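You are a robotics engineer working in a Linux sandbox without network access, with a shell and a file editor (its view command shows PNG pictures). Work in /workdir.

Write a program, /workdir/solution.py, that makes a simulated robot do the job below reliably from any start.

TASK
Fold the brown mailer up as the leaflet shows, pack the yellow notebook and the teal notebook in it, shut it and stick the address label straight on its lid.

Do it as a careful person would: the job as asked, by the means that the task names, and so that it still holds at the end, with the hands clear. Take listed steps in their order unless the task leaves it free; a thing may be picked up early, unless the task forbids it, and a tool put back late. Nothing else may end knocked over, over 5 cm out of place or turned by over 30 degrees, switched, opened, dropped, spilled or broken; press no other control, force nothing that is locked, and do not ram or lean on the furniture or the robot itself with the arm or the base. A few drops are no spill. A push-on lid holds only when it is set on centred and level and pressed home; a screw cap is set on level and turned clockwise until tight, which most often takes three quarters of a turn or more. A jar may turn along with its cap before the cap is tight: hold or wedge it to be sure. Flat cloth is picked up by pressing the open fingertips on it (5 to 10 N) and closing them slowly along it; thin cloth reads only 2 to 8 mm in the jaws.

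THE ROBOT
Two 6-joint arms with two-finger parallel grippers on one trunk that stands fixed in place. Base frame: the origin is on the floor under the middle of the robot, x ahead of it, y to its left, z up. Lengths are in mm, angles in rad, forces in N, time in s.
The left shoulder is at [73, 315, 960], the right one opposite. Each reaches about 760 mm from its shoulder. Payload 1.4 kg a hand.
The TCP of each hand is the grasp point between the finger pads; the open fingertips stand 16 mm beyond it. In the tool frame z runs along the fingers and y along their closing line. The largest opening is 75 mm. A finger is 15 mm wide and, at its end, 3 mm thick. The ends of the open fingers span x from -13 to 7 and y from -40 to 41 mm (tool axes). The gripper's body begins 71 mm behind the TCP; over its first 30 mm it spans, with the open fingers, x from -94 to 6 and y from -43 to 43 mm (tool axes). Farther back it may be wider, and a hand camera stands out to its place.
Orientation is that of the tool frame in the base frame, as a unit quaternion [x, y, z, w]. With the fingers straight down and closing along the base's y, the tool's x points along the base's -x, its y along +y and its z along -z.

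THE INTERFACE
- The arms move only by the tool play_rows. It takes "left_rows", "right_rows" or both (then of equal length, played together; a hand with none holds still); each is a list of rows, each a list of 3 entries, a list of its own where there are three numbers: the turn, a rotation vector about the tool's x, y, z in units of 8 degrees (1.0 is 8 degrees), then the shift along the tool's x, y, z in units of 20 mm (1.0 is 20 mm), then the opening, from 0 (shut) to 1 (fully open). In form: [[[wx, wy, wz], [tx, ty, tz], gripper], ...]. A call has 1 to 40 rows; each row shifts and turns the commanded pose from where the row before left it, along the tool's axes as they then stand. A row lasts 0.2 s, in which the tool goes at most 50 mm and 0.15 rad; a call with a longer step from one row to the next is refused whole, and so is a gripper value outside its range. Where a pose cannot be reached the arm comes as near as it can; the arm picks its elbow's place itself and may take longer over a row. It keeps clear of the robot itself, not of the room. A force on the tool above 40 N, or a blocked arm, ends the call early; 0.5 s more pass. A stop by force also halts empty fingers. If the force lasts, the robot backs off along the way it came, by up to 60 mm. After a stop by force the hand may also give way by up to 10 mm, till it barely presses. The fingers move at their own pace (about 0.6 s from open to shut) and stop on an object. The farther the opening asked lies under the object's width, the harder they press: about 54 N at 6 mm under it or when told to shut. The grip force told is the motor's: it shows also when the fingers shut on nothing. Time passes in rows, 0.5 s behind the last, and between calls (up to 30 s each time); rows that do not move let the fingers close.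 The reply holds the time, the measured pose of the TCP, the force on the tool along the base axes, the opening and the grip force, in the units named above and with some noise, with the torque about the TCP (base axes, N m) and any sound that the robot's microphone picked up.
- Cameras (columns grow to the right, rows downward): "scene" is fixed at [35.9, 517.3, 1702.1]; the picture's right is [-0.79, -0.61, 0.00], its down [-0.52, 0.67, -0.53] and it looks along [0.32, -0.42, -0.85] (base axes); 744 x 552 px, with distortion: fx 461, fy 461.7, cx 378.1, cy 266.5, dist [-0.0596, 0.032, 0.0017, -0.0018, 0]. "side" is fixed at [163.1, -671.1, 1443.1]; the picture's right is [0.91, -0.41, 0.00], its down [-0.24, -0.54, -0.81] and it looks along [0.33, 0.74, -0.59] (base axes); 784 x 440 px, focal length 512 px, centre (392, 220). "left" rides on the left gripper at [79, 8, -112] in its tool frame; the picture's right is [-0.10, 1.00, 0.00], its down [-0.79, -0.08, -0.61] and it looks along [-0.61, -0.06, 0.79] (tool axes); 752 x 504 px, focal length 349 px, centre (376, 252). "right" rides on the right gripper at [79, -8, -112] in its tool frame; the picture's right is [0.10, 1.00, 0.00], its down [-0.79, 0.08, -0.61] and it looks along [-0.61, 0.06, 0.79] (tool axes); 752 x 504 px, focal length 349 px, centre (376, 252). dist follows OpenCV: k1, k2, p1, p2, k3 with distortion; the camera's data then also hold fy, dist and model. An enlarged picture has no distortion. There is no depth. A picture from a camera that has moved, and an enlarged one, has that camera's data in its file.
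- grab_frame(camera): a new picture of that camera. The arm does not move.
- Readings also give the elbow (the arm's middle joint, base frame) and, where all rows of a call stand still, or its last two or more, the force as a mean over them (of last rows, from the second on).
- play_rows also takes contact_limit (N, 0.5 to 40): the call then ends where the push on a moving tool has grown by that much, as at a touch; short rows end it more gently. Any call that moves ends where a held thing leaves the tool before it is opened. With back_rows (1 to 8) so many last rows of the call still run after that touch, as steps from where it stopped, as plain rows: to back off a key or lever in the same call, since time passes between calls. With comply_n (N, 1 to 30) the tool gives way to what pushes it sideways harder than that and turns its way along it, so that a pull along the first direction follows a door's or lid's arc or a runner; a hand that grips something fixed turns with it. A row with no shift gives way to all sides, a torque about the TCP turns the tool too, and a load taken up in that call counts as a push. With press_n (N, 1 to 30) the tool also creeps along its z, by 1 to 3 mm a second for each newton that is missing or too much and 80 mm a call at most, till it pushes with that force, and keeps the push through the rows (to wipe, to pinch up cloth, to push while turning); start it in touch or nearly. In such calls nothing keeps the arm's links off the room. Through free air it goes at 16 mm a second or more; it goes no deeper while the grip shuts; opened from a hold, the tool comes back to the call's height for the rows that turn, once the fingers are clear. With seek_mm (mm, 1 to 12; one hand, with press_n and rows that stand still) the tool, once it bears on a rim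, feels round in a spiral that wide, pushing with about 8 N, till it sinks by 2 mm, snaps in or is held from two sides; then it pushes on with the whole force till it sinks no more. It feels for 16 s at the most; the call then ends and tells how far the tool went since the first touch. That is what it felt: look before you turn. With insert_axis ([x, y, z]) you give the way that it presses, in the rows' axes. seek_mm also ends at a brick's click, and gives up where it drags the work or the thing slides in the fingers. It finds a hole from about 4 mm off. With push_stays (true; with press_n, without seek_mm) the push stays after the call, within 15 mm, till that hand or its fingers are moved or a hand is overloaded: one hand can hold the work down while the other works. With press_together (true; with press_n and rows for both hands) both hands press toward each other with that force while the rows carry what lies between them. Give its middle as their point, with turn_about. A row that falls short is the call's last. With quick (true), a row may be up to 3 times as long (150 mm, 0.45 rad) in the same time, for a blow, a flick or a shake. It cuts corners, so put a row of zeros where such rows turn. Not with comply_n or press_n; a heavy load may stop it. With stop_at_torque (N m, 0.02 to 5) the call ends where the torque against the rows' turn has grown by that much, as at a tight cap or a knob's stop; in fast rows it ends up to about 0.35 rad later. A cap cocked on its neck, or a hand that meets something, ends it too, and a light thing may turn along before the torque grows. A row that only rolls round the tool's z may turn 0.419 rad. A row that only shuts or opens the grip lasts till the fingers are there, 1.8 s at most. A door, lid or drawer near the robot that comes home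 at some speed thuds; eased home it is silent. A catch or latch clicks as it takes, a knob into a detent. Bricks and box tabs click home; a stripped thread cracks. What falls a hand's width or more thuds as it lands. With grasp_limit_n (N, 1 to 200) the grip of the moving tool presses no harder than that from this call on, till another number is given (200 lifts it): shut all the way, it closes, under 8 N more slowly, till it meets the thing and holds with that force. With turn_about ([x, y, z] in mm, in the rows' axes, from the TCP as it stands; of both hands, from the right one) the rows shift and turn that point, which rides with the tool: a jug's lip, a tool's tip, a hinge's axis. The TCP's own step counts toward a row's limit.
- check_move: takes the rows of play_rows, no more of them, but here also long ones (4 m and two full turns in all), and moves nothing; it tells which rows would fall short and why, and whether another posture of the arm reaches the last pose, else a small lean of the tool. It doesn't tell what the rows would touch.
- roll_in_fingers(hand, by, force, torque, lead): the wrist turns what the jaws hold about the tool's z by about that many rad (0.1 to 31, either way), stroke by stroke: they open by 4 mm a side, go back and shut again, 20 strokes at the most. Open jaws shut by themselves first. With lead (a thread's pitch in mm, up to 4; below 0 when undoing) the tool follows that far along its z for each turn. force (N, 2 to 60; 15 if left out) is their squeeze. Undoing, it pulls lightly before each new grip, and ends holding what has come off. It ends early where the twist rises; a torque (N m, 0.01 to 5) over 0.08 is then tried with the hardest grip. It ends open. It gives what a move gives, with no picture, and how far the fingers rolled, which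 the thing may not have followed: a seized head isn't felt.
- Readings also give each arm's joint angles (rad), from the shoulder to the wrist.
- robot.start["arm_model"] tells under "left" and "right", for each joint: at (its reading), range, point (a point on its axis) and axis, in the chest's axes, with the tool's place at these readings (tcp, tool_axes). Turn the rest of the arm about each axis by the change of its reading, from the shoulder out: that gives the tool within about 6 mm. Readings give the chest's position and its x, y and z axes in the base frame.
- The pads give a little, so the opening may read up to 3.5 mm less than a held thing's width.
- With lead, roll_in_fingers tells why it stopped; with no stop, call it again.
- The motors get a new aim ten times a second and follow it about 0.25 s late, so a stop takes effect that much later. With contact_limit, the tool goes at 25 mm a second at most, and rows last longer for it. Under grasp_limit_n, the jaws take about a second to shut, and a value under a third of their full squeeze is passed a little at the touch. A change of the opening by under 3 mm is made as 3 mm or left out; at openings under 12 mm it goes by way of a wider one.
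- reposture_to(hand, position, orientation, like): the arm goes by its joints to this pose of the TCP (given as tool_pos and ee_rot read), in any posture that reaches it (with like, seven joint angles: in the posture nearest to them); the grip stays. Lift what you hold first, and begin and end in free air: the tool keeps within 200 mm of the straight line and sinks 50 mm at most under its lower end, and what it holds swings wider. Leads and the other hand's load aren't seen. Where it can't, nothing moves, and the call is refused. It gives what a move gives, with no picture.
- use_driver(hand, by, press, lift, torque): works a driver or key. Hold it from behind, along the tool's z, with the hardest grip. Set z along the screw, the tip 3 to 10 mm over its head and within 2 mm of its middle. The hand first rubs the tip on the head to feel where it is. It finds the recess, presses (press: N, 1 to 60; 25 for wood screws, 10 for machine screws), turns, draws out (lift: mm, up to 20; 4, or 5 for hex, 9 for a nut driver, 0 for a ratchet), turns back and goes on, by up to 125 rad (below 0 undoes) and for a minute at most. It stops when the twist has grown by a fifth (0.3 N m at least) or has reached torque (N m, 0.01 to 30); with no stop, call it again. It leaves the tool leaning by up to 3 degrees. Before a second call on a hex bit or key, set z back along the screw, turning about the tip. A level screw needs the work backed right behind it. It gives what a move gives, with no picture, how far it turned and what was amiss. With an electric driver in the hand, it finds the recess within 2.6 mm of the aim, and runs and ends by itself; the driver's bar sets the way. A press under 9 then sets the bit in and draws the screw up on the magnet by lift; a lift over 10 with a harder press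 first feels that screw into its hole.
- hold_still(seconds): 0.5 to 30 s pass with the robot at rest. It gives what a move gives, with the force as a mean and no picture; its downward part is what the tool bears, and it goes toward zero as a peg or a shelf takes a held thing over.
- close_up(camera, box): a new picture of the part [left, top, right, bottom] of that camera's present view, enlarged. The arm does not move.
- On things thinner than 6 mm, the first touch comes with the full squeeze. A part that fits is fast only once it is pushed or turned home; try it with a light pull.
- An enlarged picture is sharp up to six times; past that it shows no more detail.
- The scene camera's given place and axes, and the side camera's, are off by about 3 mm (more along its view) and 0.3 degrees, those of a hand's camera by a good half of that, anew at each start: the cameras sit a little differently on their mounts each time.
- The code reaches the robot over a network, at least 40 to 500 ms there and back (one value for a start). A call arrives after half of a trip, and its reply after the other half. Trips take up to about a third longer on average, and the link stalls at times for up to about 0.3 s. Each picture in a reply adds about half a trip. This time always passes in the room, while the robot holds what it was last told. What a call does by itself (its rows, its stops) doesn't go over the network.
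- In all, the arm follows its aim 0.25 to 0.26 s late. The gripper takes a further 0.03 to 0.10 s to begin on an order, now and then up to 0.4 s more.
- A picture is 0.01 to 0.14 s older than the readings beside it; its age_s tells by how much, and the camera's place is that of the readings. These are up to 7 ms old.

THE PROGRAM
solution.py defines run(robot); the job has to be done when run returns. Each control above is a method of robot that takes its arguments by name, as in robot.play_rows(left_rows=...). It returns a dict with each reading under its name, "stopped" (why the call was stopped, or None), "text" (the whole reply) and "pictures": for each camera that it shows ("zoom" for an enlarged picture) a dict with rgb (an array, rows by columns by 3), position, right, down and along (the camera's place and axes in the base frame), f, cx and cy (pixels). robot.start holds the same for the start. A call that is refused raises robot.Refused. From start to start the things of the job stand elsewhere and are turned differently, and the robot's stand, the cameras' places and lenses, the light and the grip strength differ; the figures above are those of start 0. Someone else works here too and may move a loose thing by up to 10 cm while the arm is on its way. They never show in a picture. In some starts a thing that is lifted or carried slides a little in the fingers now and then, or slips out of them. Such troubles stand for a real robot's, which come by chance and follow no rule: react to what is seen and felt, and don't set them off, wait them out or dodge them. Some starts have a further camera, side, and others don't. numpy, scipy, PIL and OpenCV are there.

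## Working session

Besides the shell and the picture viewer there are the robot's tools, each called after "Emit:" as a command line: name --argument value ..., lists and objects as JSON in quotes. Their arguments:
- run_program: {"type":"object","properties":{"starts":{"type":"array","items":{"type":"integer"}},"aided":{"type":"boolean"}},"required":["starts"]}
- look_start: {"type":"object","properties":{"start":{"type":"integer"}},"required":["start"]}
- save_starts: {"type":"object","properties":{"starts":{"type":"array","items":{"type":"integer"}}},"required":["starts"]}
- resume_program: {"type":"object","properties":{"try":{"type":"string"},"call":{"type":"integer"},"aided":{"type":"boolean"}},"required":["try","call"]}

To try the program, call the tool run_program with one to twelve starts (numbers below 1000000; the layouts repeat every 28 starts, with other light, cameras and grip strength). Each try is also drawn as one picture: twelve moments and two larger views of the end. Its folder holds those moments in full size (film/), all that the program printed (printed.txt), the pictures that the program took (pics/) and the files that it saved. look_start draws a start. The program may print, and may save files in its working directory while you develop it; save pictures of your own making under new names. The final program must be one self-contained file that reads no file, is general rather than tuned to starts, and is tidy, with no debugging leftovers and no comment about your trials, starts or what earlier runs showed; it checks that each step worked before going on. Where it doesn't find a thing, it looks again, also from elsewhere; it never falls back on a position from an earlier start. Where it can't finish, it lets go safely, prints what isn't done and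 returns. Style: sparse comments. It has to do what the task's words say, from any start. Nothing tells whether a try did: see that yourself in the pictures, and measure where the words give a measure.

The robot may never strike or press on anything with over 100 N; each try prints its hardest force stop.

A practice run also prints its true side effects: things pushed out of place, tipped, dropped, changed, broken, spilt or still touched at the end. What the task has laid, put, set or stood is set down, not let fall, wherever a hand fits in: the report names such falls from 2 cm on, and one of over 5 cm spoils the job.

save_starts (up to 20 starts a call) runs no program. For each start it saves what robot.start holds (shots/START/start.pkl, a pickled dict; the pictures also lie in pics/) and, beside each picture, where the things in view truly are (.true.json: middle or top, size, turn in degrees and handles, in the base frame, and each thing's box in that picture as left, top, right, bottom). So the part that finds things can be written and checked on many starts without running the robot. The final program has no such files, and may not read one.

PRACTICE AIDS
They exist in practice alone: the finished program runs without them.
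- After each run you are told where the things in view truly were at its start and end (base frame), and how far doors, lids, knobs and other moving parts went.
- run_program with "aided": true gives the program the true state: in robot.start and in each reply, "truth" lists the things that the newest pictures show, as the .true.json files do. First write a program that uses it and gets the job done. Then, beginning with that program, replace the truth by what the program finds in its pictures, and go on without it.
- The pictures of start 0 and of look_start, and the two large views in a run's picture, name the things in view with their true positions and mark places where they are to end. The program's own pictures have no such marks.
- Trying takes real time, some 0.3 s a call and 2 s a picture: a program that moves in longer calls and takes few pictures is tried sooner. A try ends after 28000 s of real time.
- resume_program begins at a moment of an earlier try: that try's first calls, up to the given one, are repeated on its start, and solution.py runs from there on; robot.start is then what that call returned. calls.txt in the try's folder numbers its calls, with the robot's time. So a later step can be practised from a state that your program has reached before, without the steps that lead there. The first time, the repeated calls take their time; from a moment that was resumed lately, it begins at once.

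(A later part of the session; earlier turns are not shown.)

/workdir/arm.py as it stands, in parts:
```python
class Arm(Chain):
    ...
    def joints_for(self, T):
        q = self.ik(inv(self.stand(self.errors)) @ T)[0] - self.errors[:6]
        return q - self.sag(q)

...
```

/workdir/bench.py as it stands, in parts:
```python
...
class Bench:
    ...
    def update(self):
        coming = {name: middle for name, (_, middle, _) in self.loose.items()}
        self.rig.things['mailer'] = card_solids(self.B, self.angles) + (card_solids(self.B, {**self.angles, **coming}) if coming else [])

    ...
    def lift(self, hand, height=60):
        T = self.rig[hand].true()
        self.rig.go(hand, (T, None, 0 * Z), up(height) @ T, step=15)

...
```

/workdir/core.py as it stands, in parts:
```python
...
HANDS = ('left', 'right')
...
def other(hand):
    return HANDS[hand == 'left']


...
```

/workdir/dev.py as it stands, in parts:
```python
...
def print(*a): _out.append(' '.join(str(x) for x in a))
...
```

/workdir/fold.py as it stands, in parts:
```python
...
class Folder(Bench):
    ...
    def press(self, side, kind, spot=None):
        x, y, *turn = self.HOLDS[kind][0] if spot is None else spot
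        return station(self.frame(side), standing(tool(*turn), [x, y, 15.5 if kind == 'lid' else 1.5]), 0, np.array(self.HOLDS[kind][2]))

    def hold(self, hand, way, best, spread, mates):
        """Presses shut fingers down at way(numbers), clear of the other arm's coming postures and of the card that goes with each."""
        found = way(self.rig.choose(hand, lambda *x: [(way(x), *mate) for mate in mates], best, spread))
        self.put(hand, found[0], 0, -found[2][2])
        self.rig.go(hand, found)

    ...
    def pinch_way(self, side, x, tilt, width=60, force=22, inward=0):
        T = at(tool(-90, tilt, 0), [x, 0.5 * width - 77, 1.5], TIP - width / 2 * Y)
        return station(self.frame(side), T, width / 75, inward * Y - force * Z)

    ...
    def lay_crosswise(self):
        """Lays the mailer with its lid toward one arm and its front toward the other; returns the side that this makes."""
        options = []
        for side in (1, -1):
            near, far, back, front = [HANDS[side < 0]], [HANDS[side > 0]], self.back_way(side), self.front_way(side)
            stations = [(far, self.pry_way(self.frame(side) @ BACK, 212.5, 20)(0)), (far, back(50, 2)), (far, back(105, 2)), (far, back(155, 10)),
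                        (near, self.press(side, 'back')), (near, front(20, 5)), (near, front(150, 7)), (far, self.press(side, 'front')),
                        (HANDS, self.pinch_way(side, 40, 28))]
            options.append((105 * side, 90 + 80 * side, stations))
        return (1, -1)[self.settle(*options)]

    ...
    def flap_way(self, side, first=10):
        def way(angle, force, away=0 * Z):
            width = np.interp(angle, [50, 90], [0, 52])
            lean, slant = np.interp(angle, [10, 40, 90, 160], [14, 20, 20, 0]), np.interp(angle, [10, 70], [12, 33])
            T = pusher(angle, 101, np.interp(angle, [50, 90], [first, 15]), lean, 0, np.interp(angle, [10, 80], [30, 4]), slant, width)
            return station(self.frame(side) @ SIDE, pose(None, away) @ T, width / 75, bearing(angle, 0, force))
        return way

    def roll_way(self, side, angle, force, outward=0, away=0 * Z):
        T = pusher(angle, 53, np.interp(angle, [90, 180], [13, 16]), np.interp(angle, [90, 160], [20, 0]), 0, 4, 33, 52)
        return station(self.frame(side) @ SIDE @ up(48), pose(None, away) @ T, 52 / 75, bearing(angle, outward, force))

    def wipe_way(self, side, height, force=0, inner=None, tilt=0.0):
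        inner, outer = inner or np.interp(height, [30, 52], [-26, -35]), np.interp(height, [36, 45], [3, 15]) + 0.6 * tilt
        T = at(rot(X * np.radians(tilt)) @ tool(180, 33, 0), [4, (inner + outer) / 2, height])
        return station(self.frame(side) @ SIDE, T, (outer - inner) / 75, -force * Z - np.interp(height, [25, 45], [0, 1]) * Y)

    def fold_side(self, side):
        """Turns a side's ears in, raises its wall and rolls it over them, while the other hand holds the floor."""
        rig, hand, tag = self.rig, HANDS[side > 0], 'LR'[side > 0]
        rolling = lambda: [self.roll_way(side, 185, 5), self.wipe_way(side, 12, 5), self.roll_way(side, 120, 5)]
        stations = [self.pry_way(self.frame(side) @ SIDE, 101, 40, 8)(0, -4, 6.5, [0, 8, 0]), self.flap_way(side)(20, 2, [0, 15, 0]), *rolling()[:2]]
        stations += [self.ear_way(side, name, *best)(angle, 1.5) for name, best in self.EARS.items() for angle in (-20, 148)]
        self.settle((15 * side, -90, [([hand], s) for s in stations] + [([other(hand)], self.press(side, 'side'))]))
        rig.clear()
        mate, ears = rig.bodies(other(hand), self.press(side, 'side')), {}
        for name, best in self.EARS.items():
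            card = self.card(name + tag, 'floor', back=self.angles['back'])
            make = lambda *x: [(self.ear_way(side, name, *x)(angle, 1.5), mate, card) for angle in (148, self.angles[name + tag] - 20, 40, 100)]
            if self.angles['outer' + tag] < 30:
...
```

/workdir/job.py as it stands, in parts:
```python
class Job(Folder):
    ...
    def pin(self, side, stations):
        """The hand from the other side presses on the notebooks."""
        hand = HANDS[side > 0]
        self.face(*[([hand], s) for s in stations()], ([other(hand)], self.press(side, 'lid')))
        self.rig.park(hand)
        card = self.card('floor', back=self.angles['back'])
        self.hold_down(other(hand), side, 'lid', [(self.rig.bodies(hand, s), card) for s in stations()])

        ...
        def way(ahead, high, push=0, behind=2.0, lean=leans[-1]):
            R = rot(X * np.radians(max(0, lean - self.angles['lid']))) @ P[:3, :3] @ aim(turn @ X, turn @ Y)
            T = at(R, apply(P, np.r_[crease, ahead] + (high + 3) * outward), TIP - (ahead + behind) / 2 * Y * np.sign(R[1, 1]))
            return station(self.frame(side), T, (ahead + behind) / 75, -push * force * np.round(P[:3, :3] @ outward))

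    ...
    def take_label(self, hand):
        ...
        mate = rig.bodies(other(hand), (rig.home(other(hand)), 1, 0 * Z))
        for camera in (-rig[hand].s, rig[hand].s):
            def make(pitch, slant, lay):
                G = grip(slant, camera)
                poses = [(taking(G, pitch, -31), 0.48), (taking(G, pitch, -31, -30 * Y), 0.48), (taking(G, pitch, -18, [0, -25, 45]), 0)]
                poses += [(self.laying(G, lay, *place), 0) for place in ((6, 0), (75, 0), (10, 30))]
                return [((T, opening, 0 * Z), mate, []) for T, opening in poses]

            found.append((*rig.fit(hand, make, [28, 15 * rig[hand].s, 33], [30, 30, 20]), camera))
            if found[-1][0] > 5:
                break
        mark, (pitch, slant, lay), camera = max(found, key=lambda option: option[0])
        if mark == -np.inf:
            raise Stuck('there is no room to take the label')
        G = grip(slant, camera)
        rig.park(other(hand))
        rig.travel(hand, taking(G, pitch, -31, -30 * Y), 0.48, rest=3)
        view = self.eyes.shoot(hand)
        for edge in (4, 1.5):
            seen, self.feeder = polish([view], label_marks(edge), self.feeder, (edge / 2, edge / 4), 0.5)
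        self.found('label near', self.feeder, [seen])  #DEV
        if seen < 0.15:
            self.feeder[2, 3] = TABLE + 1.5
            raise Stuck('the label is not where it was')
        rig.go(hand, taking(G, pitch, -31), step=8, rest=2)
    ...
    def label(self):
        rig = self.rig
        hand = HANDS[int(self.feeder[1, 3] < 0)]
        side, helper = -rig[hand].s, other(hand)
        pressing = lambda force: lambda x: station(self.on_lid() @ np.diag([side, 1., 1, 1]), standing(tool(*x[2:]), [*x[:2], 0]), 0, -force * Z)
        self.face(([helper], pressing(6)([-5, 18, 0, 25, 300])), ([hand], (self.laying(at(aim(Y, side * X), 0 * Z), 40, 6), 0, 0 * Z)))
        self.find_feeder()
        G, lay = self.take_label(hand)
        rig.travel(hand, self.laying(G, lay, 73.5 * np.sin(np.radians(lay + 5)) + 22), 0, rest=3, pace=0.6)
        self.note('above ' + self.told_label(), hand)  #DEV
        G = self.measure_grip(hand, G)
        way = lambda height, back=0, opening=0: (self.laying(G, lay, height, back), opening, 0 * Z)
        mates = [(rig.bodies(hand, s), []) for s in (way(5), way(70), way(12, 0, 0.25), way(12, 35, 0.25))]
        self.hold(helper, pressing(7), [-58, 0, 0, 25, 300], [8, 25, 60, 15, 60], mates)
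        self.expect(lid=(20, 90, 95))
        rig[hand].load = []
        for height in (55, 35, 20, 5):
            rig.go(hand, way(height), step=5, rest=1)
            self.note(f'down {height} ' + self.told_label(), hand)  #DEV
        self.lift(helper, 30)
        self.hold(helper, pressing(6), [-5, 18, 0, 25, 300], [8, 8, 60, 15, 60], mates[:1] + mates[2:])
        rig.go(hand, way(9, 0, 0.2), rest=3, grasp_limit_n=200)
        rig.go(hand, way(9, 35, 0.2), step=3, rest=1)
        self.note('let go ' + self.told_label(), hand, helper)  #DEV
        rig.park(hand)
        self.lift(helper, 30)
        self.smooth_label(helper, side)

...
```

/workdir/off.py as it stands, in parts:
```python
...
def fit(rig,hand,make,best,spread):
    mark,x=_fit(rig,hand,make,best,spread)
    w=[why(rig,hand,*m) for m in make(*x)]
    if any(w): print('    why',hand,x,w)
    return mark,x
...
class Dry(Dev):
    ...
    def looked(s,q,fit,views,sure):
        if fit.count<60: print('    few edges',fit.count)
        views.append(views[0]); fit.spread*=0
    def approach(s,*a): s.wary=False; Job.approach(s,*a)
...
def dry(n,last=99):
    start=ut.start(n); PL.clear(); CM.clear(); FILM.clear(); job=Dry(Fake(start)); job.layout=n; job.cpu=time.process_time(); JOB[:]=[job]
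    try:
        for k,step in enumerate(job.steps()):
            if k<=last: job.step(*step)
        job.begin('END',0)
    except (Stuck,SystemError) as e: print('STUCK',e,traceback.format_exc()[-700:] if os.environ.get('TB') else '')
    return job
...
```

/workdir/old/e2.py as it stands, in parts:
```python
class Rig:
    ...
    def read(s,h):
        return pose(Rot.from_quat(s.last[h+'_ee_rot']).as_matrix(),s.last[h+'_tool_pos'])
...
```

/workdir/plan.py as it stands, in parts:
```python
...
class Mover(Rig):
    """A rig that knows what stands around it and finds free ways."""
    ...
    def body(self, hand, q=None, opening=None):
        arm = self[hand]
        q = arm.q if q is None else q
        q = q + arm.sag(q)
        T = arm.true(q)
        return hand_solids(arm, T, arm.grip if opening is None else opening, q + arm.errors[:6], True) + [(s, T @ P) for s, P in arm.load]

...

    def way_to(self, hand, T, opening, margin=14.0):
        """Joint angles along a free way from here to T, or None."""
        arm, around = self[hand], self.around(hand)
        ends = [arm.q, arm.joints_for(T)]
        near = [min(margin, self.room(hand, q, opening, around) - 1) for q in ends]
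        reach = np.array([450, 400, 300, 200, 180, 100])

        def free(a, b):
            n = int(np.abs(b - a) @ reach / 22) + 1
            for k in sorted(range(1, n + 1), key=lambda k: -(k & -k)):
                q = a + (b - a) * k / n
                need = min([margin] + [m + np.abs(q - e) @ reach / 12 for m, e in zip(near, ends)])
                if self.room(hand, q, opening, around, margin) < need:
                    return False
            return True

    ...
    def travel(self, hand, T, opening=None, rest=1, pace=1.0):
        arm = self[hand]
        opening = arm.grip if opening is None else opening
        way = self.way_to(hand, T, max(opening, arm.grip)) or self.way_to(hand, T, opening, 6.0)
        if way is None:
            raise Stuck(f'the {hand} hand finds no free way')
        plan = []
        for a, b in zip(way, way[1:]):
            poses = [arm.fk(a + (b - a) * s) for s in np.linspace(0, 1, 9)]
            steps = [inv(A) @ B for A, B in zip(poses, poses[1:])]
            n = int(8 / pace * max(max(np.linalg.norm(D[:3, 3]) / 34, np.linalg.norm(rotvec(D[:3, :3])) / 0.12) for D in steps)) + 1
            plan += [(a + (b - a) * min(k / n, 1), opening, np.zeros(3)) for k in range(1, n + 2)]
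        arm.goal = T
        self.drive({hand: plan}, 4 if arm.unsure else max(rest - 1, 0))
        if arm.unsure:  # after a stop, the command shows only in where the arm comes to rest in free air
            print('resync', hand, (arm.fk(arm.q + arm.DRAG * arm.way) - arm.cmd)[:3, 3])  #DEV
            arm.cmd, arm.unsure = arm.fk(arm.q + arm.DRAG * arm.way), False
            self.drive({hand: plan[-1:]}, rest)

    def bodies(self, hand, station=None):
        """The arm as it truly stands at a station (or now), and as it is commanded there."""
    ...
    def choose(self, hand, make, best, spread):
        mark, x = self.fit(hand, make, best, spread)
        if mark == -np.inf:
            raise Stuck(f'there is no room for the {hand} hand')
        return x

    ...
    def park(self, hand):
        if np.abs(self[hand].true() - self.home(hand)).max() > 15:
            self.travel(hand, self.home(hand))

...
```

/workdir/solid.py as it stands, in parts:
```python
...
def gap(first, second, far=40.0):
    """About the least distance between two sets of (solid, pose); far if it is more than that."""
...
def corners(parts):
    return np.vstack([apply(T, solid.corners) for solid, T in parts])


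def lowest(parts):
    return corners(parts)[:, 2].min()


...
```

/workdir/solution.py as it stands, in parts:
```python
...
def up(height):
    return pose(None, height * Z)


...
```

```bash
cd /workdir && python - <<'E'
s=open('job.py').read()
s=s.replace("""poses = [(taking(G, pitch, -31), 0.48), (taking(G, pitch, -31, -30 * Y), 0.48),""","""poses = [(taking(G, pitch, -31), 0.48), (taking(G, pitch, -31) @ up(-30), 0.48),""")
s=s.replace("""[28, 15 * rig[hand].s, 33], [30, 30, 20])""","""[36, 15 * rig[hand].s, 33], [24, 30, 20])""")
s=s.replace("""rig.travel(hand, taking(G, pitch, -31, -30 * Y), 0.48, rest=3)""","""rig.travel(hand, taking(G, pitch, -31) @ up(-30), 0.48, rest=3)""")
s=s.replace("""        rig.park(hand)
        self.lift(helper, 30)
        self.smooth_label""","""        self.lift(helper, 30)
        rig.park(hand)
        self.smooth_label""")
open('job.py','w').write(s)
s=open('fold.py').read()
s=s.replace("""self.wipe_way(side, 12, 5), self.roll_way(side, 120, 5)]""","""self.wipe_way(side, 12, 5), self.roll_way(side, 120, 5), self.wipe_way(side, 12, 3, -9, 15)]""")
open('fold.py','w').write(s)
E
cat > dryall.sh <<'E'
cd /workdir
(TB=1 Q=1 python off.py "$1" $3 > /tmp/d0.txt 2>&1 &
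TB=1 Q=1 python off.py "$2" $3 > /tmp/d1.txt 2>&1 ; wait)
E
cat > dsum.sh <<'E'
cat /tmp/d0.txt /tmp/d1.txt | grep -v '^== .* 0 #' | grep -v -- '-> None' | sed -E "s/'(left|right) table': -1\.[0-9],? ?//; s/'(left|right) slack': -?[0-9]\.[0-9],? ?//g" | grep -v '!! {}' | cut -c1-${1:-230}
E
timeout 570 bash dryall.sh "19,0,3,4,5,6,7" "8,9,10,11,12,13,14"; bash dsum.sh
```

```text
######## 19
rim 205.5
settle [400.2 119.4 162.8] 31087 -> [400  60 270] 18 8
    why right [-33.9  25.   50.   15.6] [{}, {'reach': 3}, {}, {}, {}, {}, {}, {'card tuck': -6}]
settle [400.  60. -90.] 202 -> [400 -15 270] 3 2
    why left [-59.1  25.  -33.6  13.2 340. ] [{}, {'mate': 7, 'cmdmate': 7}, {}, {}]
    down 55  !! {'hands': -9.5, 'cmd hands': -8.2}
######## 0
rim 301.5
settle [ 456.   115.3 -112. ] 37090 -> [400 135 170] 14 5
settle [ 405.6  133.  -155.2] 2998 -> [400 135 170] 8 7
settle [400.6 134.8 173.5] 27962 -> [400  75 270] 19 8
    why right [-55.   24.6   2.   13.3] [{}, {'reach': 5}, {}, {}, {}, {}, {}, {'card tuck': 7}]
    why right [126.4  31.9 220.9   0.2] [{}, {}, {'feeder': 8}, {}]
######## 3
rim 259.5
settle [ 410.     1.1 -128.3] 8236 -> [ 400 -120   10] 20 12
settle [374.  -53.9 -93.8] 20957 -> [ 400 -120   10] 14 14
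settle [370.4 -86.4 -45.4] 5544 -> [ 400 -120   10] 9 16
settle [ 383.5 -103.1   -4.5] 93 -> [ 400 -120   10] 3 18
    why left [50. 28.] [{'reach': -101}, {'twist': -12}]
    under !! {'left holder': -1.7}
settle [ 398.4 -118.3    8.5] 13099 -> [400 -30 270] 17 2
    why right [-49.    9.5  -5.9  13.9] [{'j6': 4}, {'j4': 5}, {}, {}, {}, {}, {'card wingR': 8}, {'j6': 4}]
settle [400. -30. -90.] 196 -> [400 -75 270] 9 9
    why right [ 15.4 -31.   53. ] [{'j4': -7, 'stand': -27, 'cmdstand': -26}, {'j6': -6, 'stand': -16, 'cmdstand': -15}, {'j6': -6}, {}, {}, {}]
    why right [56.  14.5 32.8] [{'feeder': 8}, {}, {'j4': 8}, {}, {}, {'j6': 7, 'stand': 9}]
    peeled  !! {'cmd margin': -0.3, }
######## 4
rim 238.5
settle [400.3  62.8 138.3] 290 -> [ 400 -120   10] 27 58
settle [427.   -7.2 103.8] 10459 -> [ 400 -120   10] 21 60
settle [416.2 -54.7  55.4] 4666 -> [ 400 -120   10] 16 62
    why left [50. 28.] [{'reach': -103}, {'twist': -16}]
settle [ 401.6 -113.5   14.5] 13675 -> [400  15 290] 24 12
settle [400.  15. -70.] 1806 -> [400 -60 270] 10 8
    why left [-59.   25.  -34.4  20.7 344.1] [{'cmdmate': 8}, {'mate': 3, 'cmdmate': 4}, {'cmdmate': 7}, {}]
Trying again to stick the label on: there is no room for the left hand.
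STUCK  Traceback (most recent call last):
  File "<string>", line 2203, in step
  File "<string>", line 2143, in label
  File "<string>", line 1608, in hold
  File "<string>", line 718, in choose
Stuck: there is no room for the left hand

During handling of the above exception, another exception occurred:

Traceback (most recent call last):
  File "/workdir/off.py", line 88, in dry
    if k<=last: job.step(*step)
                ~~~~~~~~^^^^^^^
  File "<string>", line 2206, in step
  File "/workdir/off.py", line 83, in let_go
    def let_go(s): raise SystemError
                   ^^^^^^^^^^^^^^^^^
SystemError

######## 5
rim 310.5
settle [493.3 -44.1  16.3] 855 -> [400 -90  20] 14 21
    why left [50. 28.] [{'reach': -96}, {'twist': -17}]
settle [422.8 -85.4  19.6] 21215 -> [400  15 280] 18 8
    why right [-31.3   5.2 -49.9  11.1] [{'j6': 6}, {'j4': 7, 'reach': 6}, {}, {}, {}, {}, {}, {'j6': 6, 'card tuck': 8}]
    why right [131.5  26.8 204.3   0.2] [{}, {}, {'feeder': 9}, {}]
settle [400.  15. -80.] 166 -> [400 -45 270] 7 6
######## 6
rim 205.5
settle [353.  106.1 -67.9] 8517 -> [400 120 170] 16 7
settle [ 327.8   91.6 -114.8] 8571 -> [400 120 170] 12 9
settle [ 365.8   90.2 -155.5] 247 -> [400 120 170] 6 11
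settle [396.6 117.  173.5] 27666 -> [400  30 270] 13 3
    why left [ 53.3 -11.8   0.8   3. ] [{'j6': 2}, {'j4': 4}, {}, {}, {}, {}, {}, {'j6': 2}]
######## 7
rim 256.5
settle [474.7  89.9 -51.1] 13501 -> [430 -60  10] 30 69
settle [461.5  22.5 -50.1] 11895 -> [430 -60  10] 26 71
settle [433.1 -51.8  -5. ] 49 -> [430 -60  10] 20 74
    why left [50. 28.] [{'reach': -74}, {'twist': -5}]
    under !! {'left holder': -4.9}
settle [430.3 -59.2   8.5] 23123 -> [400  30 270] 23 20
    why right [-53.2  -4.8 -15.6  19.6] [{'j6': -13, 'card tuck': -24}, {'reach': 1}, {}, {}, {'card lid': 7, 'card tuck': 4, 'card wingR': 1}, {'card lid': -32, 'card tuck': -41, 'card wingR': -23}, {'card lid': -32, 'card tuck':
    under !! {'right feeder': -1.4}
settle [400.  30. -90.] 178 -> [400 -15 270] 2 2
######## 8
rim 313.5
settle [419.  160.  -77.1] 18422 -> [400 120 170] 14 4
settle [ 401.9  137.5 -124.7] 13748 -> [400 120 170] 10 6
settle [ 400.2  135.2 -165.5] 29 -> [400 120 170] 4 8
settle [400.  121.5 172.5] 27395 -> [400  90 270] 20 22
    down 55  !! {'hands': -12.7, 'cmd hands': -18.3}
######## 9
rim 319.5
settle [ 427.1   74.8 -116.8] 18858 -> [400 150 170] 14 7
settle [ 402.7  129.  -164.7] 21 -> [400 150 170] 9 9
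settle [400.3 147.9 172.5] 28727 -> [400  75 270] 20 7
    why right [-46.   25.   43.1  16.3] [{}, {'reach': 2}, {}, {}, {}, {}, {}, {'card tuck': -9}]
######## 10
rim 205.5
settle [350.9 179.9 -69.8] 10450 -> [400 195 180] 34 15
settle [ 341.1  153.  -115. ] 12993 -> [400 195 180] 28 17
settle [ 367.1  177.3 -155.5] 3083 -> [400 195 180] 22 19
    under !! {'right feeder': 0.6}
Traceback (most recent call last):
  File "/workdir/off.py", line 96, in <module>
    print('########',n); job=dry(n,int(sys.argv[2]) if len(sys.argv)>2 else 99)
                             ~~~^^^^^^^^^^^^^^^^^^^^^^^^^^^^^^^^^^^^^^^^^^^^^^^
  File "/workdir/off.py", line 88, in dry
    if k<=last: job.step(*step)
                ~~~~~~~~^^^^^^^
  File "<string>", line 2210, in step
  File "<string>", line 1443, in look
  File "<string>", line 1144, in peek
  File "<string>", line 1441, in <lambda>
  File "<string>", line 894, in foresee
numpy.linalg.LinAlgError: Singular matrix
```

```bash
cd /workdir && python - <<'E'
s=open('fold.py').read()
s=s.replace("""        found = way(self.rig.choose(hand, lambda *x: [(way(x), *mate) for mate in mates], best, spread))
""","""        now = self.rig.bodies(other(hand))
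        make = lambda *x: [(way(x), *mate) for mate in mates] + [((up(30) @ way(x)[0], 0, 0 * Z), now, [])]
        found = way(self.rig.choose(hand, make, best, spread))
""")
s=s.replace("""(far, back(50, 2)), (far, back(105, 2)), (far, back(155, 10)),
                        (near, self.press(side, 'back')), (near, front(20, 5)), (near, front(150, 7)), (far, self.press(side, 'front')),
                        (HANDS, self.pinch_way(side, 40, 28))]""","""(far, back(10, 0, 0, [0, 18, 0])), (far, back(50, 2)),
                        (far, back(105, 2)), (far, back(155, 10)), (near, self.press(side, 'back')), (near, front(20, 0, [0, 12, 0])),
                        (near, front(150, 7)), (far, self.press(side, 'front')), (HANDS, self.pinch_way(side, 40, 28))]""")
s=s.replace("self.flap_way(side)(20, 2, [0, 15, 0])","self.flap_way(side)(10, 0, [0, 15, 0])")
open('fold.py','w').write(s)
s=open('job.py').read()
s=s.replace("[-58, 0, 0, 25, 300], [8, 25, 60, 15, 60], mates)","[-62, 15, 0, 30, 300], [12, 27, 60, 20, 70], mates)")
s=s.replace("""        self.lift(helper, 30)
        self.hold(helper""","""        self.lift(helper, 12)
        self.hold(helper""")
s=s.replace("[-5, 18, 0, 25, 300], [8, 8, 60, 15, 60], mates[:1]","[-5, 20, 0, 28, 300], [10, 10, 60, 18, 70], mates[:1]")
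open('job.py','w').write(s)
s=open('off.py').read()
s=s.replace("fit.spread*=0","fit.spread=np.eye(len(fit.spread))*.01")
open('off.py','w').write(s)
E
timeout 570 bash dryall.sh "4,8,10,11,12,13,14" "15,16,17,18,20,21,22"; bash dsum.sh | grep -v '^settle.*-> \[.*\] \([0-9]\|1[0-9]\) '
```

```text
######## 4
rim 238.5
settle [400.3  62.8 138.3] 555 -> [ 385 -120   10] 39 164
settle [427.   -7.2 103.8] 13539 -> [ 385 -120   10] 33 166
settle [416.2 -54.7  55.4] 5173 -> [ 385 -120   10] 28 168
    why left [50. 28.] [{'reach': -95}, {'twist': -16}]
settle [ 388.1 -113.5   14.5] 11938 -> [400  15 290] 24 12
Trying again to fold a side wall: the right hand finds no free way.
STUCK  
  File "<string>", line 1469, in put
  File "/workdir/off.py", line 81, in approach
    def approach(s,*a): s.wary=False; Job.approach(s,*a)
                                      ~~~~~~~~~~~~^^^^^^
  File "<string>", line 1460, in approach
  File "<string>", line 659, in travel
Stuck: the right hand finds no free way

During handling of the above exception, another exception occurred:

Traceback (most recent call last):
  File "/workdir/off.py", line 88, in dry
    if k<=last: job.step(*step)
                ~~~~~~~~^^^^^^^
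  File "<string>", line 2208, in step
  File "/workdir/off.py", line 83, in let_go
    def let_go(s): raise SystemError
                   ^^^^^^^^^^^^^^^^^
SystemError

######## 8
rim 313.5
settle [400.  121.5 172.5] 27618 -> [400  90 270] 20 22
######## 10
rim 205.5
settle [350.9 179.9 -69.8] 12608 -> [400 180 190] 36 31
settle [ 341.1  153.  -115. ] 19048 -> [400 180 190] 30 33
settle [ 380.6  177.3 -155.5] 3059 -> [400 180 190] 24 35
    end !! {'right slack': -17.8}
settle [ 398.1  179.7 -168.5] 21619 -> [400 165 280] 48 251
    why right [-3.2  6.2  2.4 14.2] [{'j4': -5, 'reach': -84}, {'reach': -111}, {'reach': -105}, {'reach': -81}, {'reach': -78}, {'reach': -76}, {'j4': 9, 'reach': -71}, {'j4': 2, 'reach': -77}]
    why right [-43.7 -19.4  85.   35.3 323.9] [{'card front': 3, 'card topR': 3, 'card innerR': 4}, {'card front': 3, 'card topR': 3, 'card innerR': 4}, {'card front': 3, 'card topR': 3, 'card innerR': 4}, {'mate': 8, 'card front'
Trying again to fold a side wall: there is no room for the right hand.
STUCK  Traceback (most recent call last):
  File "<string>", line 2205, in step
  File "<string>", line 1805, in fold_side
  File "<string>", line 1615, in hold_down
  File "<string>", line 1610, in hold
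  File "<string>", line 718, in choose
Stuck: there is no room for the right hand

During handling of the above exception, another exception occurred:

Traceback (most recent call last):
  File "/workdir/off.py", line 88, in dry
    if k<=last: job.step(*step)
                ~~~~~~~~^^^^^^^
  File "<string>", line 2208, in step
  File "/workdir/off.py", line 83, in let_go
    def let_go(s): raise SystemError
                   ^^^^^^^^^^^^^^^^^
SystemError

######## 11
rim 205.5
settle [399.9 172.2 171.3] 31044 -> [400  90 270] 26 16
    why right [ 0.9  5.3  1.9 13.6] [{'j4': -5, 'reach': -32}, {'reach': -112, 'card lid': 4, 'card tuck': -11}, {'reach': -105, 'card lid': 2, 'card tuck': -12}, {'reach': -69}, {'reach': -45}, {'reach': -42}, {'reach': -36}, {'r
######## 12
rim 262.5
    why left [50. 28.] [{'reach': -94}, {'twist': -17}]
    why left [-12.4 -25.  -47.   14.7] [{}, {'reach': 3}, {}, {}, {}, {}, {}, {'card tuck': -1}]
    why right [-55.    4.7 -50.   20.6] [{'j6': -1, 'card tuck': -22}, {'j4': 4, 'reach': 4}, {}, {}, {}, {'card wingR': -15}, {'card lid': -18, 'card tuck': -11, 'card wingR': -31}, {'j6': -1, 'card lid': -31, 'card tuck': -36, '
######## 13
rim 310.5
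settle [ 543.9 -161.7  109.2] 51747 -> [ 400 -180   10] 24 12
    why left [78. 28.] [{'reach': -145}, {'reach': -10, 'twist': -21}]
settle [ 400.8 -180.    10.5] 11213 -> [400 -60 270] 23 2
    why left [ 5.9 -6.5 -4.8 14.1] [{}, {'reach': -111, 'card lid': 0, 'card tuck': -16}, {'reach': -104, 'card lid': -2, 'card tuck': -18}, {'reach': -104}, {'reach': -78}, {'reach': -50}, {'reach': 6}, {'card tuck': 5}]
######## 14
rim 307.5
    why right [ 66.4   8.7 219.4  16.7  20.5] [{'mate': 8}, {}, {}, {}, {}, {}]
    why left [48.6 -9.8 23.1 15.3] [{'j6': 1}, {'j4': 2}, {}, {}, {}, {'card wingL': 1}, {'card lid': 2, 'card tuck': 2, 'card wingL': 4}, {'j6': 1, 'card lid': 9, 'card tuck': 8, 'card wingL': 1}]
######## 15
rim 256.5
settle [ 396.   -33.2 -105.9] 22752 -> [415  60 170] 20 35
    why left [54.6 -0.5  4.4 15.9] [{'j6': -3, 'card tuck': -6}, {'j4': 4, 'reach': -2}, {}, {}, {}, {'card lid': 7, 'card tuck': 6, 'card wingL': -1}, {'card lid': -5, 'card tuck': -17, 'card wingL': -3}, {'j6': -3, 'card lid': -
Trying again to fold a side wall: the right hand finds no free way.
STUCK  
  File "<string>", line 1469, in put
  File "/workdir/off.py", line 81, in approach
    def approach(s,*a): s.wary=False; Job.approach(s,*a)
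                                      ~~~~~~~~~~~~^^^^^^
  File "<string>", line 1460, in approach
  File "<string>", line 659, in travel
Stuck: the right hand finds no free way

During handling of the above exception, another exception occurred:

Traceback (most recent call last):
  File "/workdir/off.py", line 88, in dry
    if k<=last: job.step(*step)
                ~~~~~~~~^^^^^^^
  File "<string>", line 2208, in step
  File "/workdir/off.py", line 83, in let_go
    def let_go(s): raise SystemError
                   ^^^^^^^^^^^^^^^^^
SystemError

######## 16
rim 244.5
settle [ 421.    45.1 -128.3] 13691 -> [415  90 170] 21 44
settle [415.   90.  170.2] 28667 -> [ 385 -120  260] 43 277
    why left [46.7 -3.4  2.6 20.2] [{'j6': -8, 'card tuck': -30}, {'j4': 3, 'reach': 3}, {}, {'j4': 8}, {'j4': 1, 'reach': 4}, {'j4': -8, 'reach': -8, 'card wingL': 0}, {'card lid': -28, 'card tuck': -21, 'card wingL': -30}, {'j6'
    ridge !! {'cmd stand': -2.3}
    down 55  !! {'hands': 2.8, 'cmd hands': 2.6}
######## 17
rim 301.5
settle [453.   71.9 -44.6] 12427 -> [400 135 160] 37 115
settle [391.8 115.2 -76.5] 21698 -> [400 135 160] 30 117
settle [ 385.7  119.5 -124.6] 14842 -> [400 135 160] 26 119
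settle [ 385.1  147.  -165.5] 259 -> [400 135 160] 21 121
Trying again to fold the front wall: the right hand finds no free way.
STUCK  
  File "<string>", line 1469, in put
  File "/workdir/off.py", line 81, in approach
    def approach(s,*a): s.wary=False; Job.approach(s,*a)
                                      ~~~~~~~~~~~~^^^^^^
  File "<string>", line 1460, in approach
  File "<string>", line 659, in travel
Stuck: the right hand finds no free way

During handling of the above exception, another exception occurred:

Traceback (most recent call last):
  File "/workdir/off.py", line 88, in dry
    if k<=last: job.step(*step)
                ~~~~~~~~^^^^^^^
  File "<string>", line 2208, in step
  File "/workdir/off.py", line 83, in let_go
    def let_go(s): raise SystemError
                   ^^^^^^^^^^^^^^^^^
SystemError

######## 18
rim 250.5
settle [ 458.3  233.2 -157.1] 10577 -> [415 180 170] 45 294
settle [419.3 185.3 173.3] 33416 -> [400 150 280] 36 45
    why right [-16.    7.3  11.1  16. ] [{'j4': -7, 'reach': -66}, {'reach': -111, 'card lid': -6, 'card tuck': -24}, {'reach': -104, 'card lid': -10, 'card tuck': -24}, {'reach': -63}, {'reach': -61}, {'reach': -59}, {'j4': 8, 'r
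Trying again to fold a side wall: the right hand finds no free way.
STUCK  
  File "<string>", line 1469, in put
  File "/workdir/off.py", line 81, in approach
    def approach(s,*a): s.wary=False; Job.approach(s,*a)
                                      ~~~~~~~~~~~~^^^^^^
  File "<string>", line 1460, in approach
  File "<string>", line 659, in travel
Stuck: the right hand finds no free way

During handling of the above exception, another exception occurred:

Traceback (most recent call last):
  File "/workdir/off.py", line 88, in dry
    if k<=last: job.step(*step)
                ~~~~~~~~^^^^^^^
  File "<string>", line 2208, in step
  File "/workdir/off.py", line 83, in let_go
    def let_go(s): raise SystemError
                   ^^^^^^^^^^^^^^^^^
SystemError

######## 20
rim 352.5
    why left [78. 28.] [{'reach': -133}, {'twist': -19, 'rim': 9}]
settle [ 428.2 -146.5   12.2] 17070 -> [424.5  15.  290. ] 25 3
    why left [ 0.2 -4.3 -0.9 13.3] [{}, {'reach': -112, 'card lid': 5, 'card tuck': -8}, {'reach': -105, 'card lid': 3, 'card tuck': -9}, {'reach': -86}, {'reach': -63}, {'reach': 6}, {}, {}]
settle [424.5  15.  -70. ] 1367 -> [ 424.5 -135.   270. ] 32 89
    why left [121.2  34.7 212.7   0.1] [{}, {}, {'holder': 9}, {}]
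######## 21
rim 202.5
settle [ 339.9  -12.6 -104.1] 17498 -> [400  90 160] 44 153
settle [ 326.5   52.7 -127.4] 6231 -> [400  90 160] 38 155
settle [ 365.6   86.3 -174.7] 303 -> [400  90 160] 33 157
settle [396.6  89.6 162.5] 28380 -> [ 385 -105  260] 74 401
    why left [55.  -0.6 17.7 21.8] [{'j6': -4, 'card tuck': -38}, {}, {}, {}, {'j4': 2, 'reach': -3}, {'j4': 1, 'card wingL': -14}, {'j4': 9, 'card lid': -25, 'card tuck': -20, 'card wingL': -30}, {'j6': -4, 'card lid': -36, 'card
settle [ 385. -105. -100.] 60 -> [ 385 -135  260] 43 448
    ridge !! {'cmd stand': -2.1}
    down 55  !! {'hands': 1.3, 'cmd hands': -1.2}
######## 22
rim 304.5
    why left [50. 28.] [{'reach': -96}, {'twist': -9}]
    why right [-52.9   7.5 -20.1  21.1] [{'j6': -3, 'card tuck': -19}, {'j4': -2, 'reach': 8}, {}, {'j4': 8}, {}, {'card wingR': -16}, {'card lid': -10, 'card tuck': -1, 'card wingR': -32}, {'j6': -3, 'card lid': -28, 'card tuck':
```

```bash
cd /workdir && python - <<'E'
s=open('off.py').read()
s=s.replace("RIMS={}\n","""_way=Mover.way_to
def way_to(rig,hand,T,opening,margin=14.):
    t=time.time(); w=_way(rig,hand,T,opening,margin)
    if w is None:
        a=rig[hand]; out=[]
        for q in (a.q,a.joints_for(T)):
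            p=rig.body(hand,q,opening); m=p[:17]+p[20:]
            v={n:gap(m,x) for n,x in rig.things.items()}; v.update(mate=gap(m,rig.body(other(hand))),own=gap(p[:13],p[17:20]),floor=lowest(m)-rig.floor,depth=rig.depth-corners(m)[:,0].max())
            out.append((np.round(q,2).tolist(),{k:round(x) for k,x in v.items() if x<20}))
        print('    no way',hand,margin,round(time.time()-t),*out); BAD['way']=({hand:rig.body(hand,a.joints_for(T),opening),other(hand):rig.body(other(hand))},sum(rig.things.values(),[]))
    return w
Mover.way_to=way_to
RIMS={}
""")
s=s.replace("traceback.format_exc()[-700:] if os.environ.get('TB') else ''","' '.join(re.findall(r'line \\d+, in (\\w+)',traceback.format_exc())[2:-3])")
open('off.py','w').write(s)
E
timeout 570 bash dryall.sh "15,4" "17,18" 5; bash dsum.sh 330| grep -v '^settle.*-> \[.*\] \([0-9]\|1[0-9]\) '
```

```text
######## 15
rim 256.5
settle [ 396.   -33.2 -105.9] 22752 -> [415  60 170] 20 35
    why left [54.6 -0.5  4.4 15.9] [{'j6': -3, 'card tuck': -6}, {'j4': 4, 'reach': -2}, {}, {}, {}, {'card lid': 7, 'card tuck': 6, 'card wingL': -1}, {'card lid': -5, 'card tuck': -17, 'card wingL': -3}, {'j6': -3, 'card lid': -5, 'card tuck': -13}]
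    no way right 14.0 5 ([-0.3, -0.22, 1.88, 1.19, 1.48, -0.29], {}) ([0.56, 0.36, 2.19, 0.05, 1.61, 0.78], {'mailer': 4})
    no way right 6.0 6 ([-0.3, -0.22, 1.88, 1.19, 1.48, -0.29], {}) ([0.56, 0.36, 2.19, 0.05, 1.61, 0.78], {'mailer': 4})
Trying again to fold a side wall: the right hand finds no free way.
STUCK  hold_down hold put approach approach travel
######## 4
rim 238.5
settle [400.3  62.8 138.3] 555 -> [ 385 -120   10] 39 164
settle [427.   -7.2 103.8] 13539 -> [ 385 -120   10] 33 166
settle [416.2 -54.7  55.4] 5173 -> [ 385 -120   10] 28 168
    why left [50. 28.] [{'reach': -95}, {'twist': -16}]
settle [ 388.1 -113.5   14.5] 11938 -> [400  15 290] 24 12
    no way right 14.0 4 ([-0.3, -0.22, 1.88, 1.19, 1.48, -0.29], {}) ([0.36, 0.3, 2.29, 0.03, 1.34, 0.53], {'mailer': 5})
    no way right 14.0 7 ([0.36, 0.19, 2.23, 0.21, 1.34, 0.53], {'mailer': 5}) ([-0.3, -0.22, 1.88, 1.19, 1.48, -0.29], {})
######## 17
rim 301.5
settle [453.   71.9 -44.6] 12427 -> [400 135 160] 37 115
settle [391.8 115.2 -76.5] 21698 -> [400 135 160] 30 117
settle [ 385.7  119.5 -124.6] 14842 -> [400 135 160] 26 119
settle [ 385.1  147.  -165.5] 259 -> [400 135 160] 21 121
settle [399.9 135.1 160.3] 32371 -> [400 135 280] 34 56
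    why right [-1.5  0.   1.8 12.3] [{'j4': -10, 'reach': -73}, {'reach': -94}, {'reach': -87}, {'reach': -85}, {'reach': -88}, {'j4': 8, 'reach': -84}, {'j4': 0, 'reach': -69}, {'j4': -4, 'reach': -67}]
    no way right 14.0 6 ([-0.3, -0.22, 1.88, 1.19, 1.48, -0.29], {}) ([0.64, 0.44, 2.08, 0.07, 1.51, 0.85], {'mailer': 5})
######## 18
rim 250.5
settle [ 458.3  233.2 -157.1] 10577 -> [415 180 170] 45 294
settle [419.3 185.3 173.3] 33416 -> [400 150 280] 36 45
    why right [ 2.2 12.2  6.3 15.4] [{'j4': -1, 'reach': -61}, {'reach': -111, 'card lid': -3, 'card tuck': -22}, {'reach': -105, 'card lid': -6, 'card tuck': -25}, {'reach': -62}, {'reach': -59}, {'reach': -55}, {'reach': -54}, {'j4': 6, 'reach': -54}]
```

```bash
cd /workdir && Q=1 python off.py 15 4 | tail -4 | cut -c1-200; cat draw.py | head -40
```

```text
    straight !! {'right slack': -8.5}
    pried !! {'right table': -1.3}
    pried !! {'right table': -1.3}
== END 0 #135 t=386 cpu=24
import numpy as np,cv2
from scipy.spatial import ConvexHull
def draw(groups,B,view=(-60,30),size=420,span=520,centre=(0,20,70),title=''):
    """groups: [(parts,colour)], seen in frame B from bearing/elevation"""
    a,e=np.radians(view); d=np.array([np.cos(a)*np.cos(e),np.sin(a)*np.cos(e),np.sin(e)]); r=np.array([-np.sin(a),np.cos(a),0]); u=np.cross(d,r)
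    M=np.array([r,-u,d]); k=size/span; im=np.full((size,size,3),245,np.uint8); zb=np.full((size,size),-1e9); Bi=np.linalg.inv(B)
    for parts,col in groups:
        for s,T in parts:
            D=Bi@T; P=(s.corners@D[:3,:3].T+D[:3,3]-centre)@M.T; h=ConvexHull(P)
            for tri,eq in zip(h.simplices,h.equations):
                if eq[2]<=1e-3: continue
                q=P[tri,:2]*k+size/2; x0,y0=np.clip(q.min(0).astype(int)-1,0,size); x1,y1=np.clip(q.max(0).astype(int)+2,0,size)
                if x1<=x0 or y1<=y0: continue
                m=np.zeros((y1-y0,x1-x0),np.uint8); cv2.fillConvexPoly(m,np.int32((q-[x0,y0])*16),1,shift=4); yy,xx=np.nonzero(m); yy+=y0; xx+=x0
                z=np.minimum(-(eq[0]*(xx-size/2)/k+eq[1]*(yy-size/2)/k+eq[3])/eq[2],P[tri,2].max()); ok=z>zb[yy,xx]
                zb[yy[ok],xx[ok]]=z[ok]; im[yy[ok],xx[ok]]=np.array(col)*(.62+.38*eq[:3]@[-.35,-.6,.72])
    cv2.putText(im,title,(4,14),0,.5,(0,0,0)); return im
def sheet(ims,c=3,name='v/a.jpg'):
    ims=list(ims)
    while len(ims)%c: ims.append(ims[0]*0+255)
    cv2.imwrite('/workdir/'+name,np.vstack([np.hstack(ims[i:i+c]) for i in range(0,len(ims),c)]))
```

View /workdir/v/a.jpg

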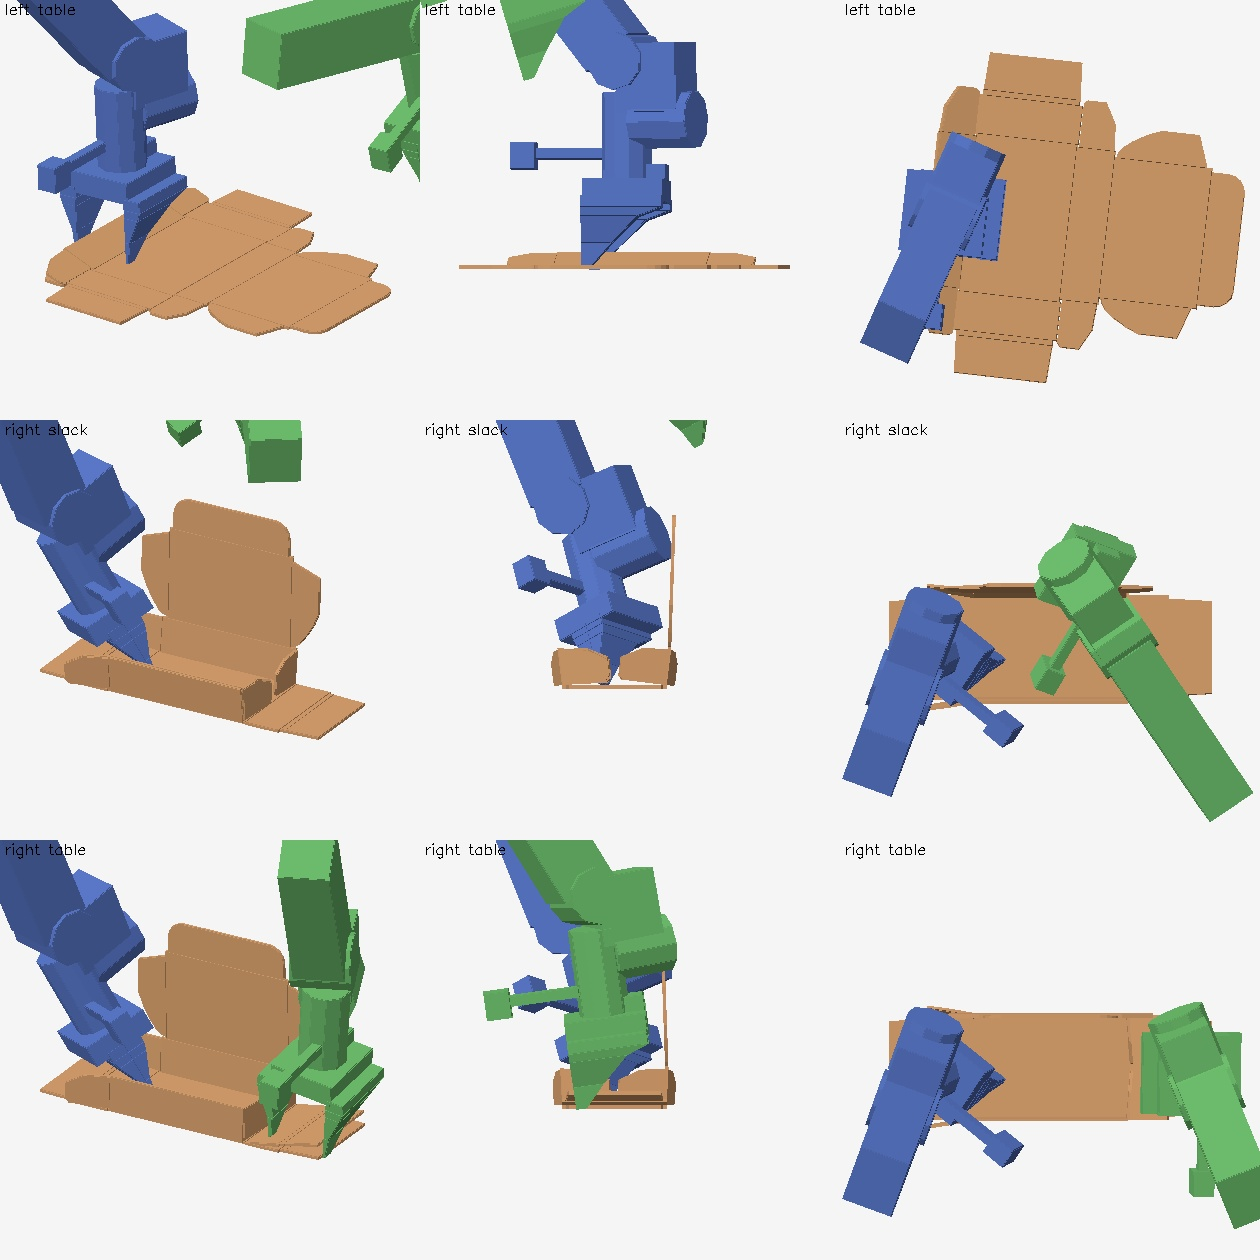

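```bash
cd /workdir && python - <<'E'
s=open('plan.py').read()
s=s.replace('''    def way_to(self, hand, T, opening, margin=14.0):
        """Joint angles along a free way from here to T, or None."""''','''    def way_to(self, hand, T, opening, margin=14.0, narrows=0.0):
        """Joint angles along a free way from here to T, or None; it may be as tight as its ends for a stretch of narrows."""''')
s=s.replace("[m + np.abs(q - e) @ reach / 12 for m, e in zip(near, ends)]","[m + max(0, np.abs(q - e) @ reach - narrows) / 12 for m, e in zip(near, ends)]")
s=s.replace("""        way = self.way_to(hand, T, max(opening, arm.grip)) or self.way_to(hand, T, opening, 6.0)
""","""        widest = max(opening, arm.grip)
        way = self.way_to(hand, T, widest) or self.way_to(hand, T, widest, 12, 250) or self.way_to(hand, T, opening, 5, 250)
""")
open('plan.py','w').write(s)
s=open('off.py').read()
s=s.replace("def way_to(rig,hand,T,opening,margin=14.):","def way_to(rig,hand,T,opening,margin=14.,n=0):").replace("w=_way(rig,hand,T,opening,margin)","w=_way(rig,hand,T,opening,margin,n)")
open('off.py','w').write(s)
E
timeout 570 bash dryall.sh "10,15" "21,16" 5; cat /tmp/d0.txt | head -40 | cut -c1-400;  grep settle /tmp/d1.txt
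```

```text
######## 10
== find the things 0 #0 t=0 cpu=0
rim 205.5
== lift the front wall 0 #3 t=8 cpu=1
settle [350.9 179.9 -69.8] 12608 -> [400 180 190] 36 31
settle [ 341.1  153.  -115. ] 19048 -> [400 180 190] 30 33
settle [ 380.6  177.3 -155.5] 3059 -> [400 180 190] 24 35
settle [ 398.1  179.7 -168.5] 25 -> None 15 37
    pried 0.0 !! {'left table': -1.1}
== fold the back wall 0 #25 t=72 cpu=6
settle [ 398.1  179.7 -168.5] 25 -> None 15 4
    end !! {'right slack': -17.8}
== fold the front wall 0 #56 t=169 cpu=10
settle [ 398.1  179.7 -168.5] 25 -> None 15 29
    no way right 14.0 4 ([-0.3, -0.22, 1.88, 1.19, 1.48, -0.29], {}) ([1.02, 0.97, 1.04, 0.78, 1.82, 0.9], {'mailer': -1})
    end !! {'right slack': -8.1}
== fold a side wall 0 #78 t=232 cpu=17
settle [ 398.1  179.7 -168.5] 21619 -> [400 165 280] 48 251
    why right [-6.8  7.3  1.1 12.7] [{'j4': -2, 'reach': -73}, {'reach': -111}, {'reach': -104}, {'reach': -77}, {'reach': -71}, {'reach': -67}, {'reach': -60}, {'j4': 4, 'reach': -66}]
settle [400. 165. -80.] 38 -> None 28 252
    pried !! {'right table': -1.3}
    pried !! {'right table': -1.3}
== fold a side wall 0 #138 t=397 cpu=36
settle [400. 165. -80.] 350 -> [400  60 270] 14 6
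settle [400.  60. -90.] 9 -> None -1 7
    no way right 14.0 5 ([-0.3, -0.22, 1.88, 1.19, 1.48, -0.29], {}) ([0.69, 0.5, 1.99, 0.1, 1.54, 0.95], {'mailer': 4})
    pried !! {'left table': -1.3}
    pried !! {'left table': -1.3}
== END 0 #192 t=547 cpu=53
######## 15
== find the things 0 #0 t=0 cpu=0
rim 256.5
== lift the front wall 0 #3 t=8 cpu=1
settle [ 396.   -33.2 -105.9] 22752 -> [415  60 170] 20 35
settle [ 386.1   10.2 -154.6] 871 -> [415  60 170] 16 37
settle [412.1  55.  173.5] 13 -> None 3 39
    pried 0.0 !! {'left table': -1.1}
== fold the back wall 0 #20 t=57 cpu=4
settle [412.1  55.  173.5] 13 -> None 3 3
== fold the front wall 0 #51 t=153 cpu=8
settle [ 339.9  -12.6 -104.1] 17498 -> [400  90 160] 44 153
settle [ 326.5   52.7 -127.4] 6231 -> [400  90 160] 38 155
settle [ 365.6   86.3 -174.7] 303 -> [400  90 160] 33 157
settle [396.6  89.6 162.5] 14 -> None 4 159
settle [396.6  89.6 162.5] 14 -> None 4 2
settle [396.6  89.6 162.5] 14 -> None 4 2
settle [396.6  89.6 162.5] 28380 -> [ 385 -105  260] 74 401
settle [ 385. -105. -100.] 60 -> [ 385 -135  260] 43 448
settle [ 385. -135. -100.] 42 -> None 32 449
settle [ 385. -135. -100.] 31 -> [400 -15 270] 6 2
settle [400. -15. -90.] 0 -> None -10 3
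settle [ 421.    45.1 -128.3] 13691 -> [415  90 170] 21 44
settle [ 415.6   85.5 -165.8] 388 -> [415  90 170] 16 46
settle [415.1  89.6 172.4] 46 -> [415  90 170] 14 48
settle [415.   90.  170.2] 14 -> None 4 50
settle [415.   90.  170.2] 14 -> None 4 5
settle [415.   90.  170.2] 14 -> None 4 5
settle [415.   90.  170.2] 28667 -> [ 385 -120  260] 43 277
settle [ 385. -120. -100.] 29 -> None 19 278
settle [ 385. -120. -100.] 25 -> [400 -15 270] 5 2
settle [400. -15. -90.] 0 -> None -10 3
```

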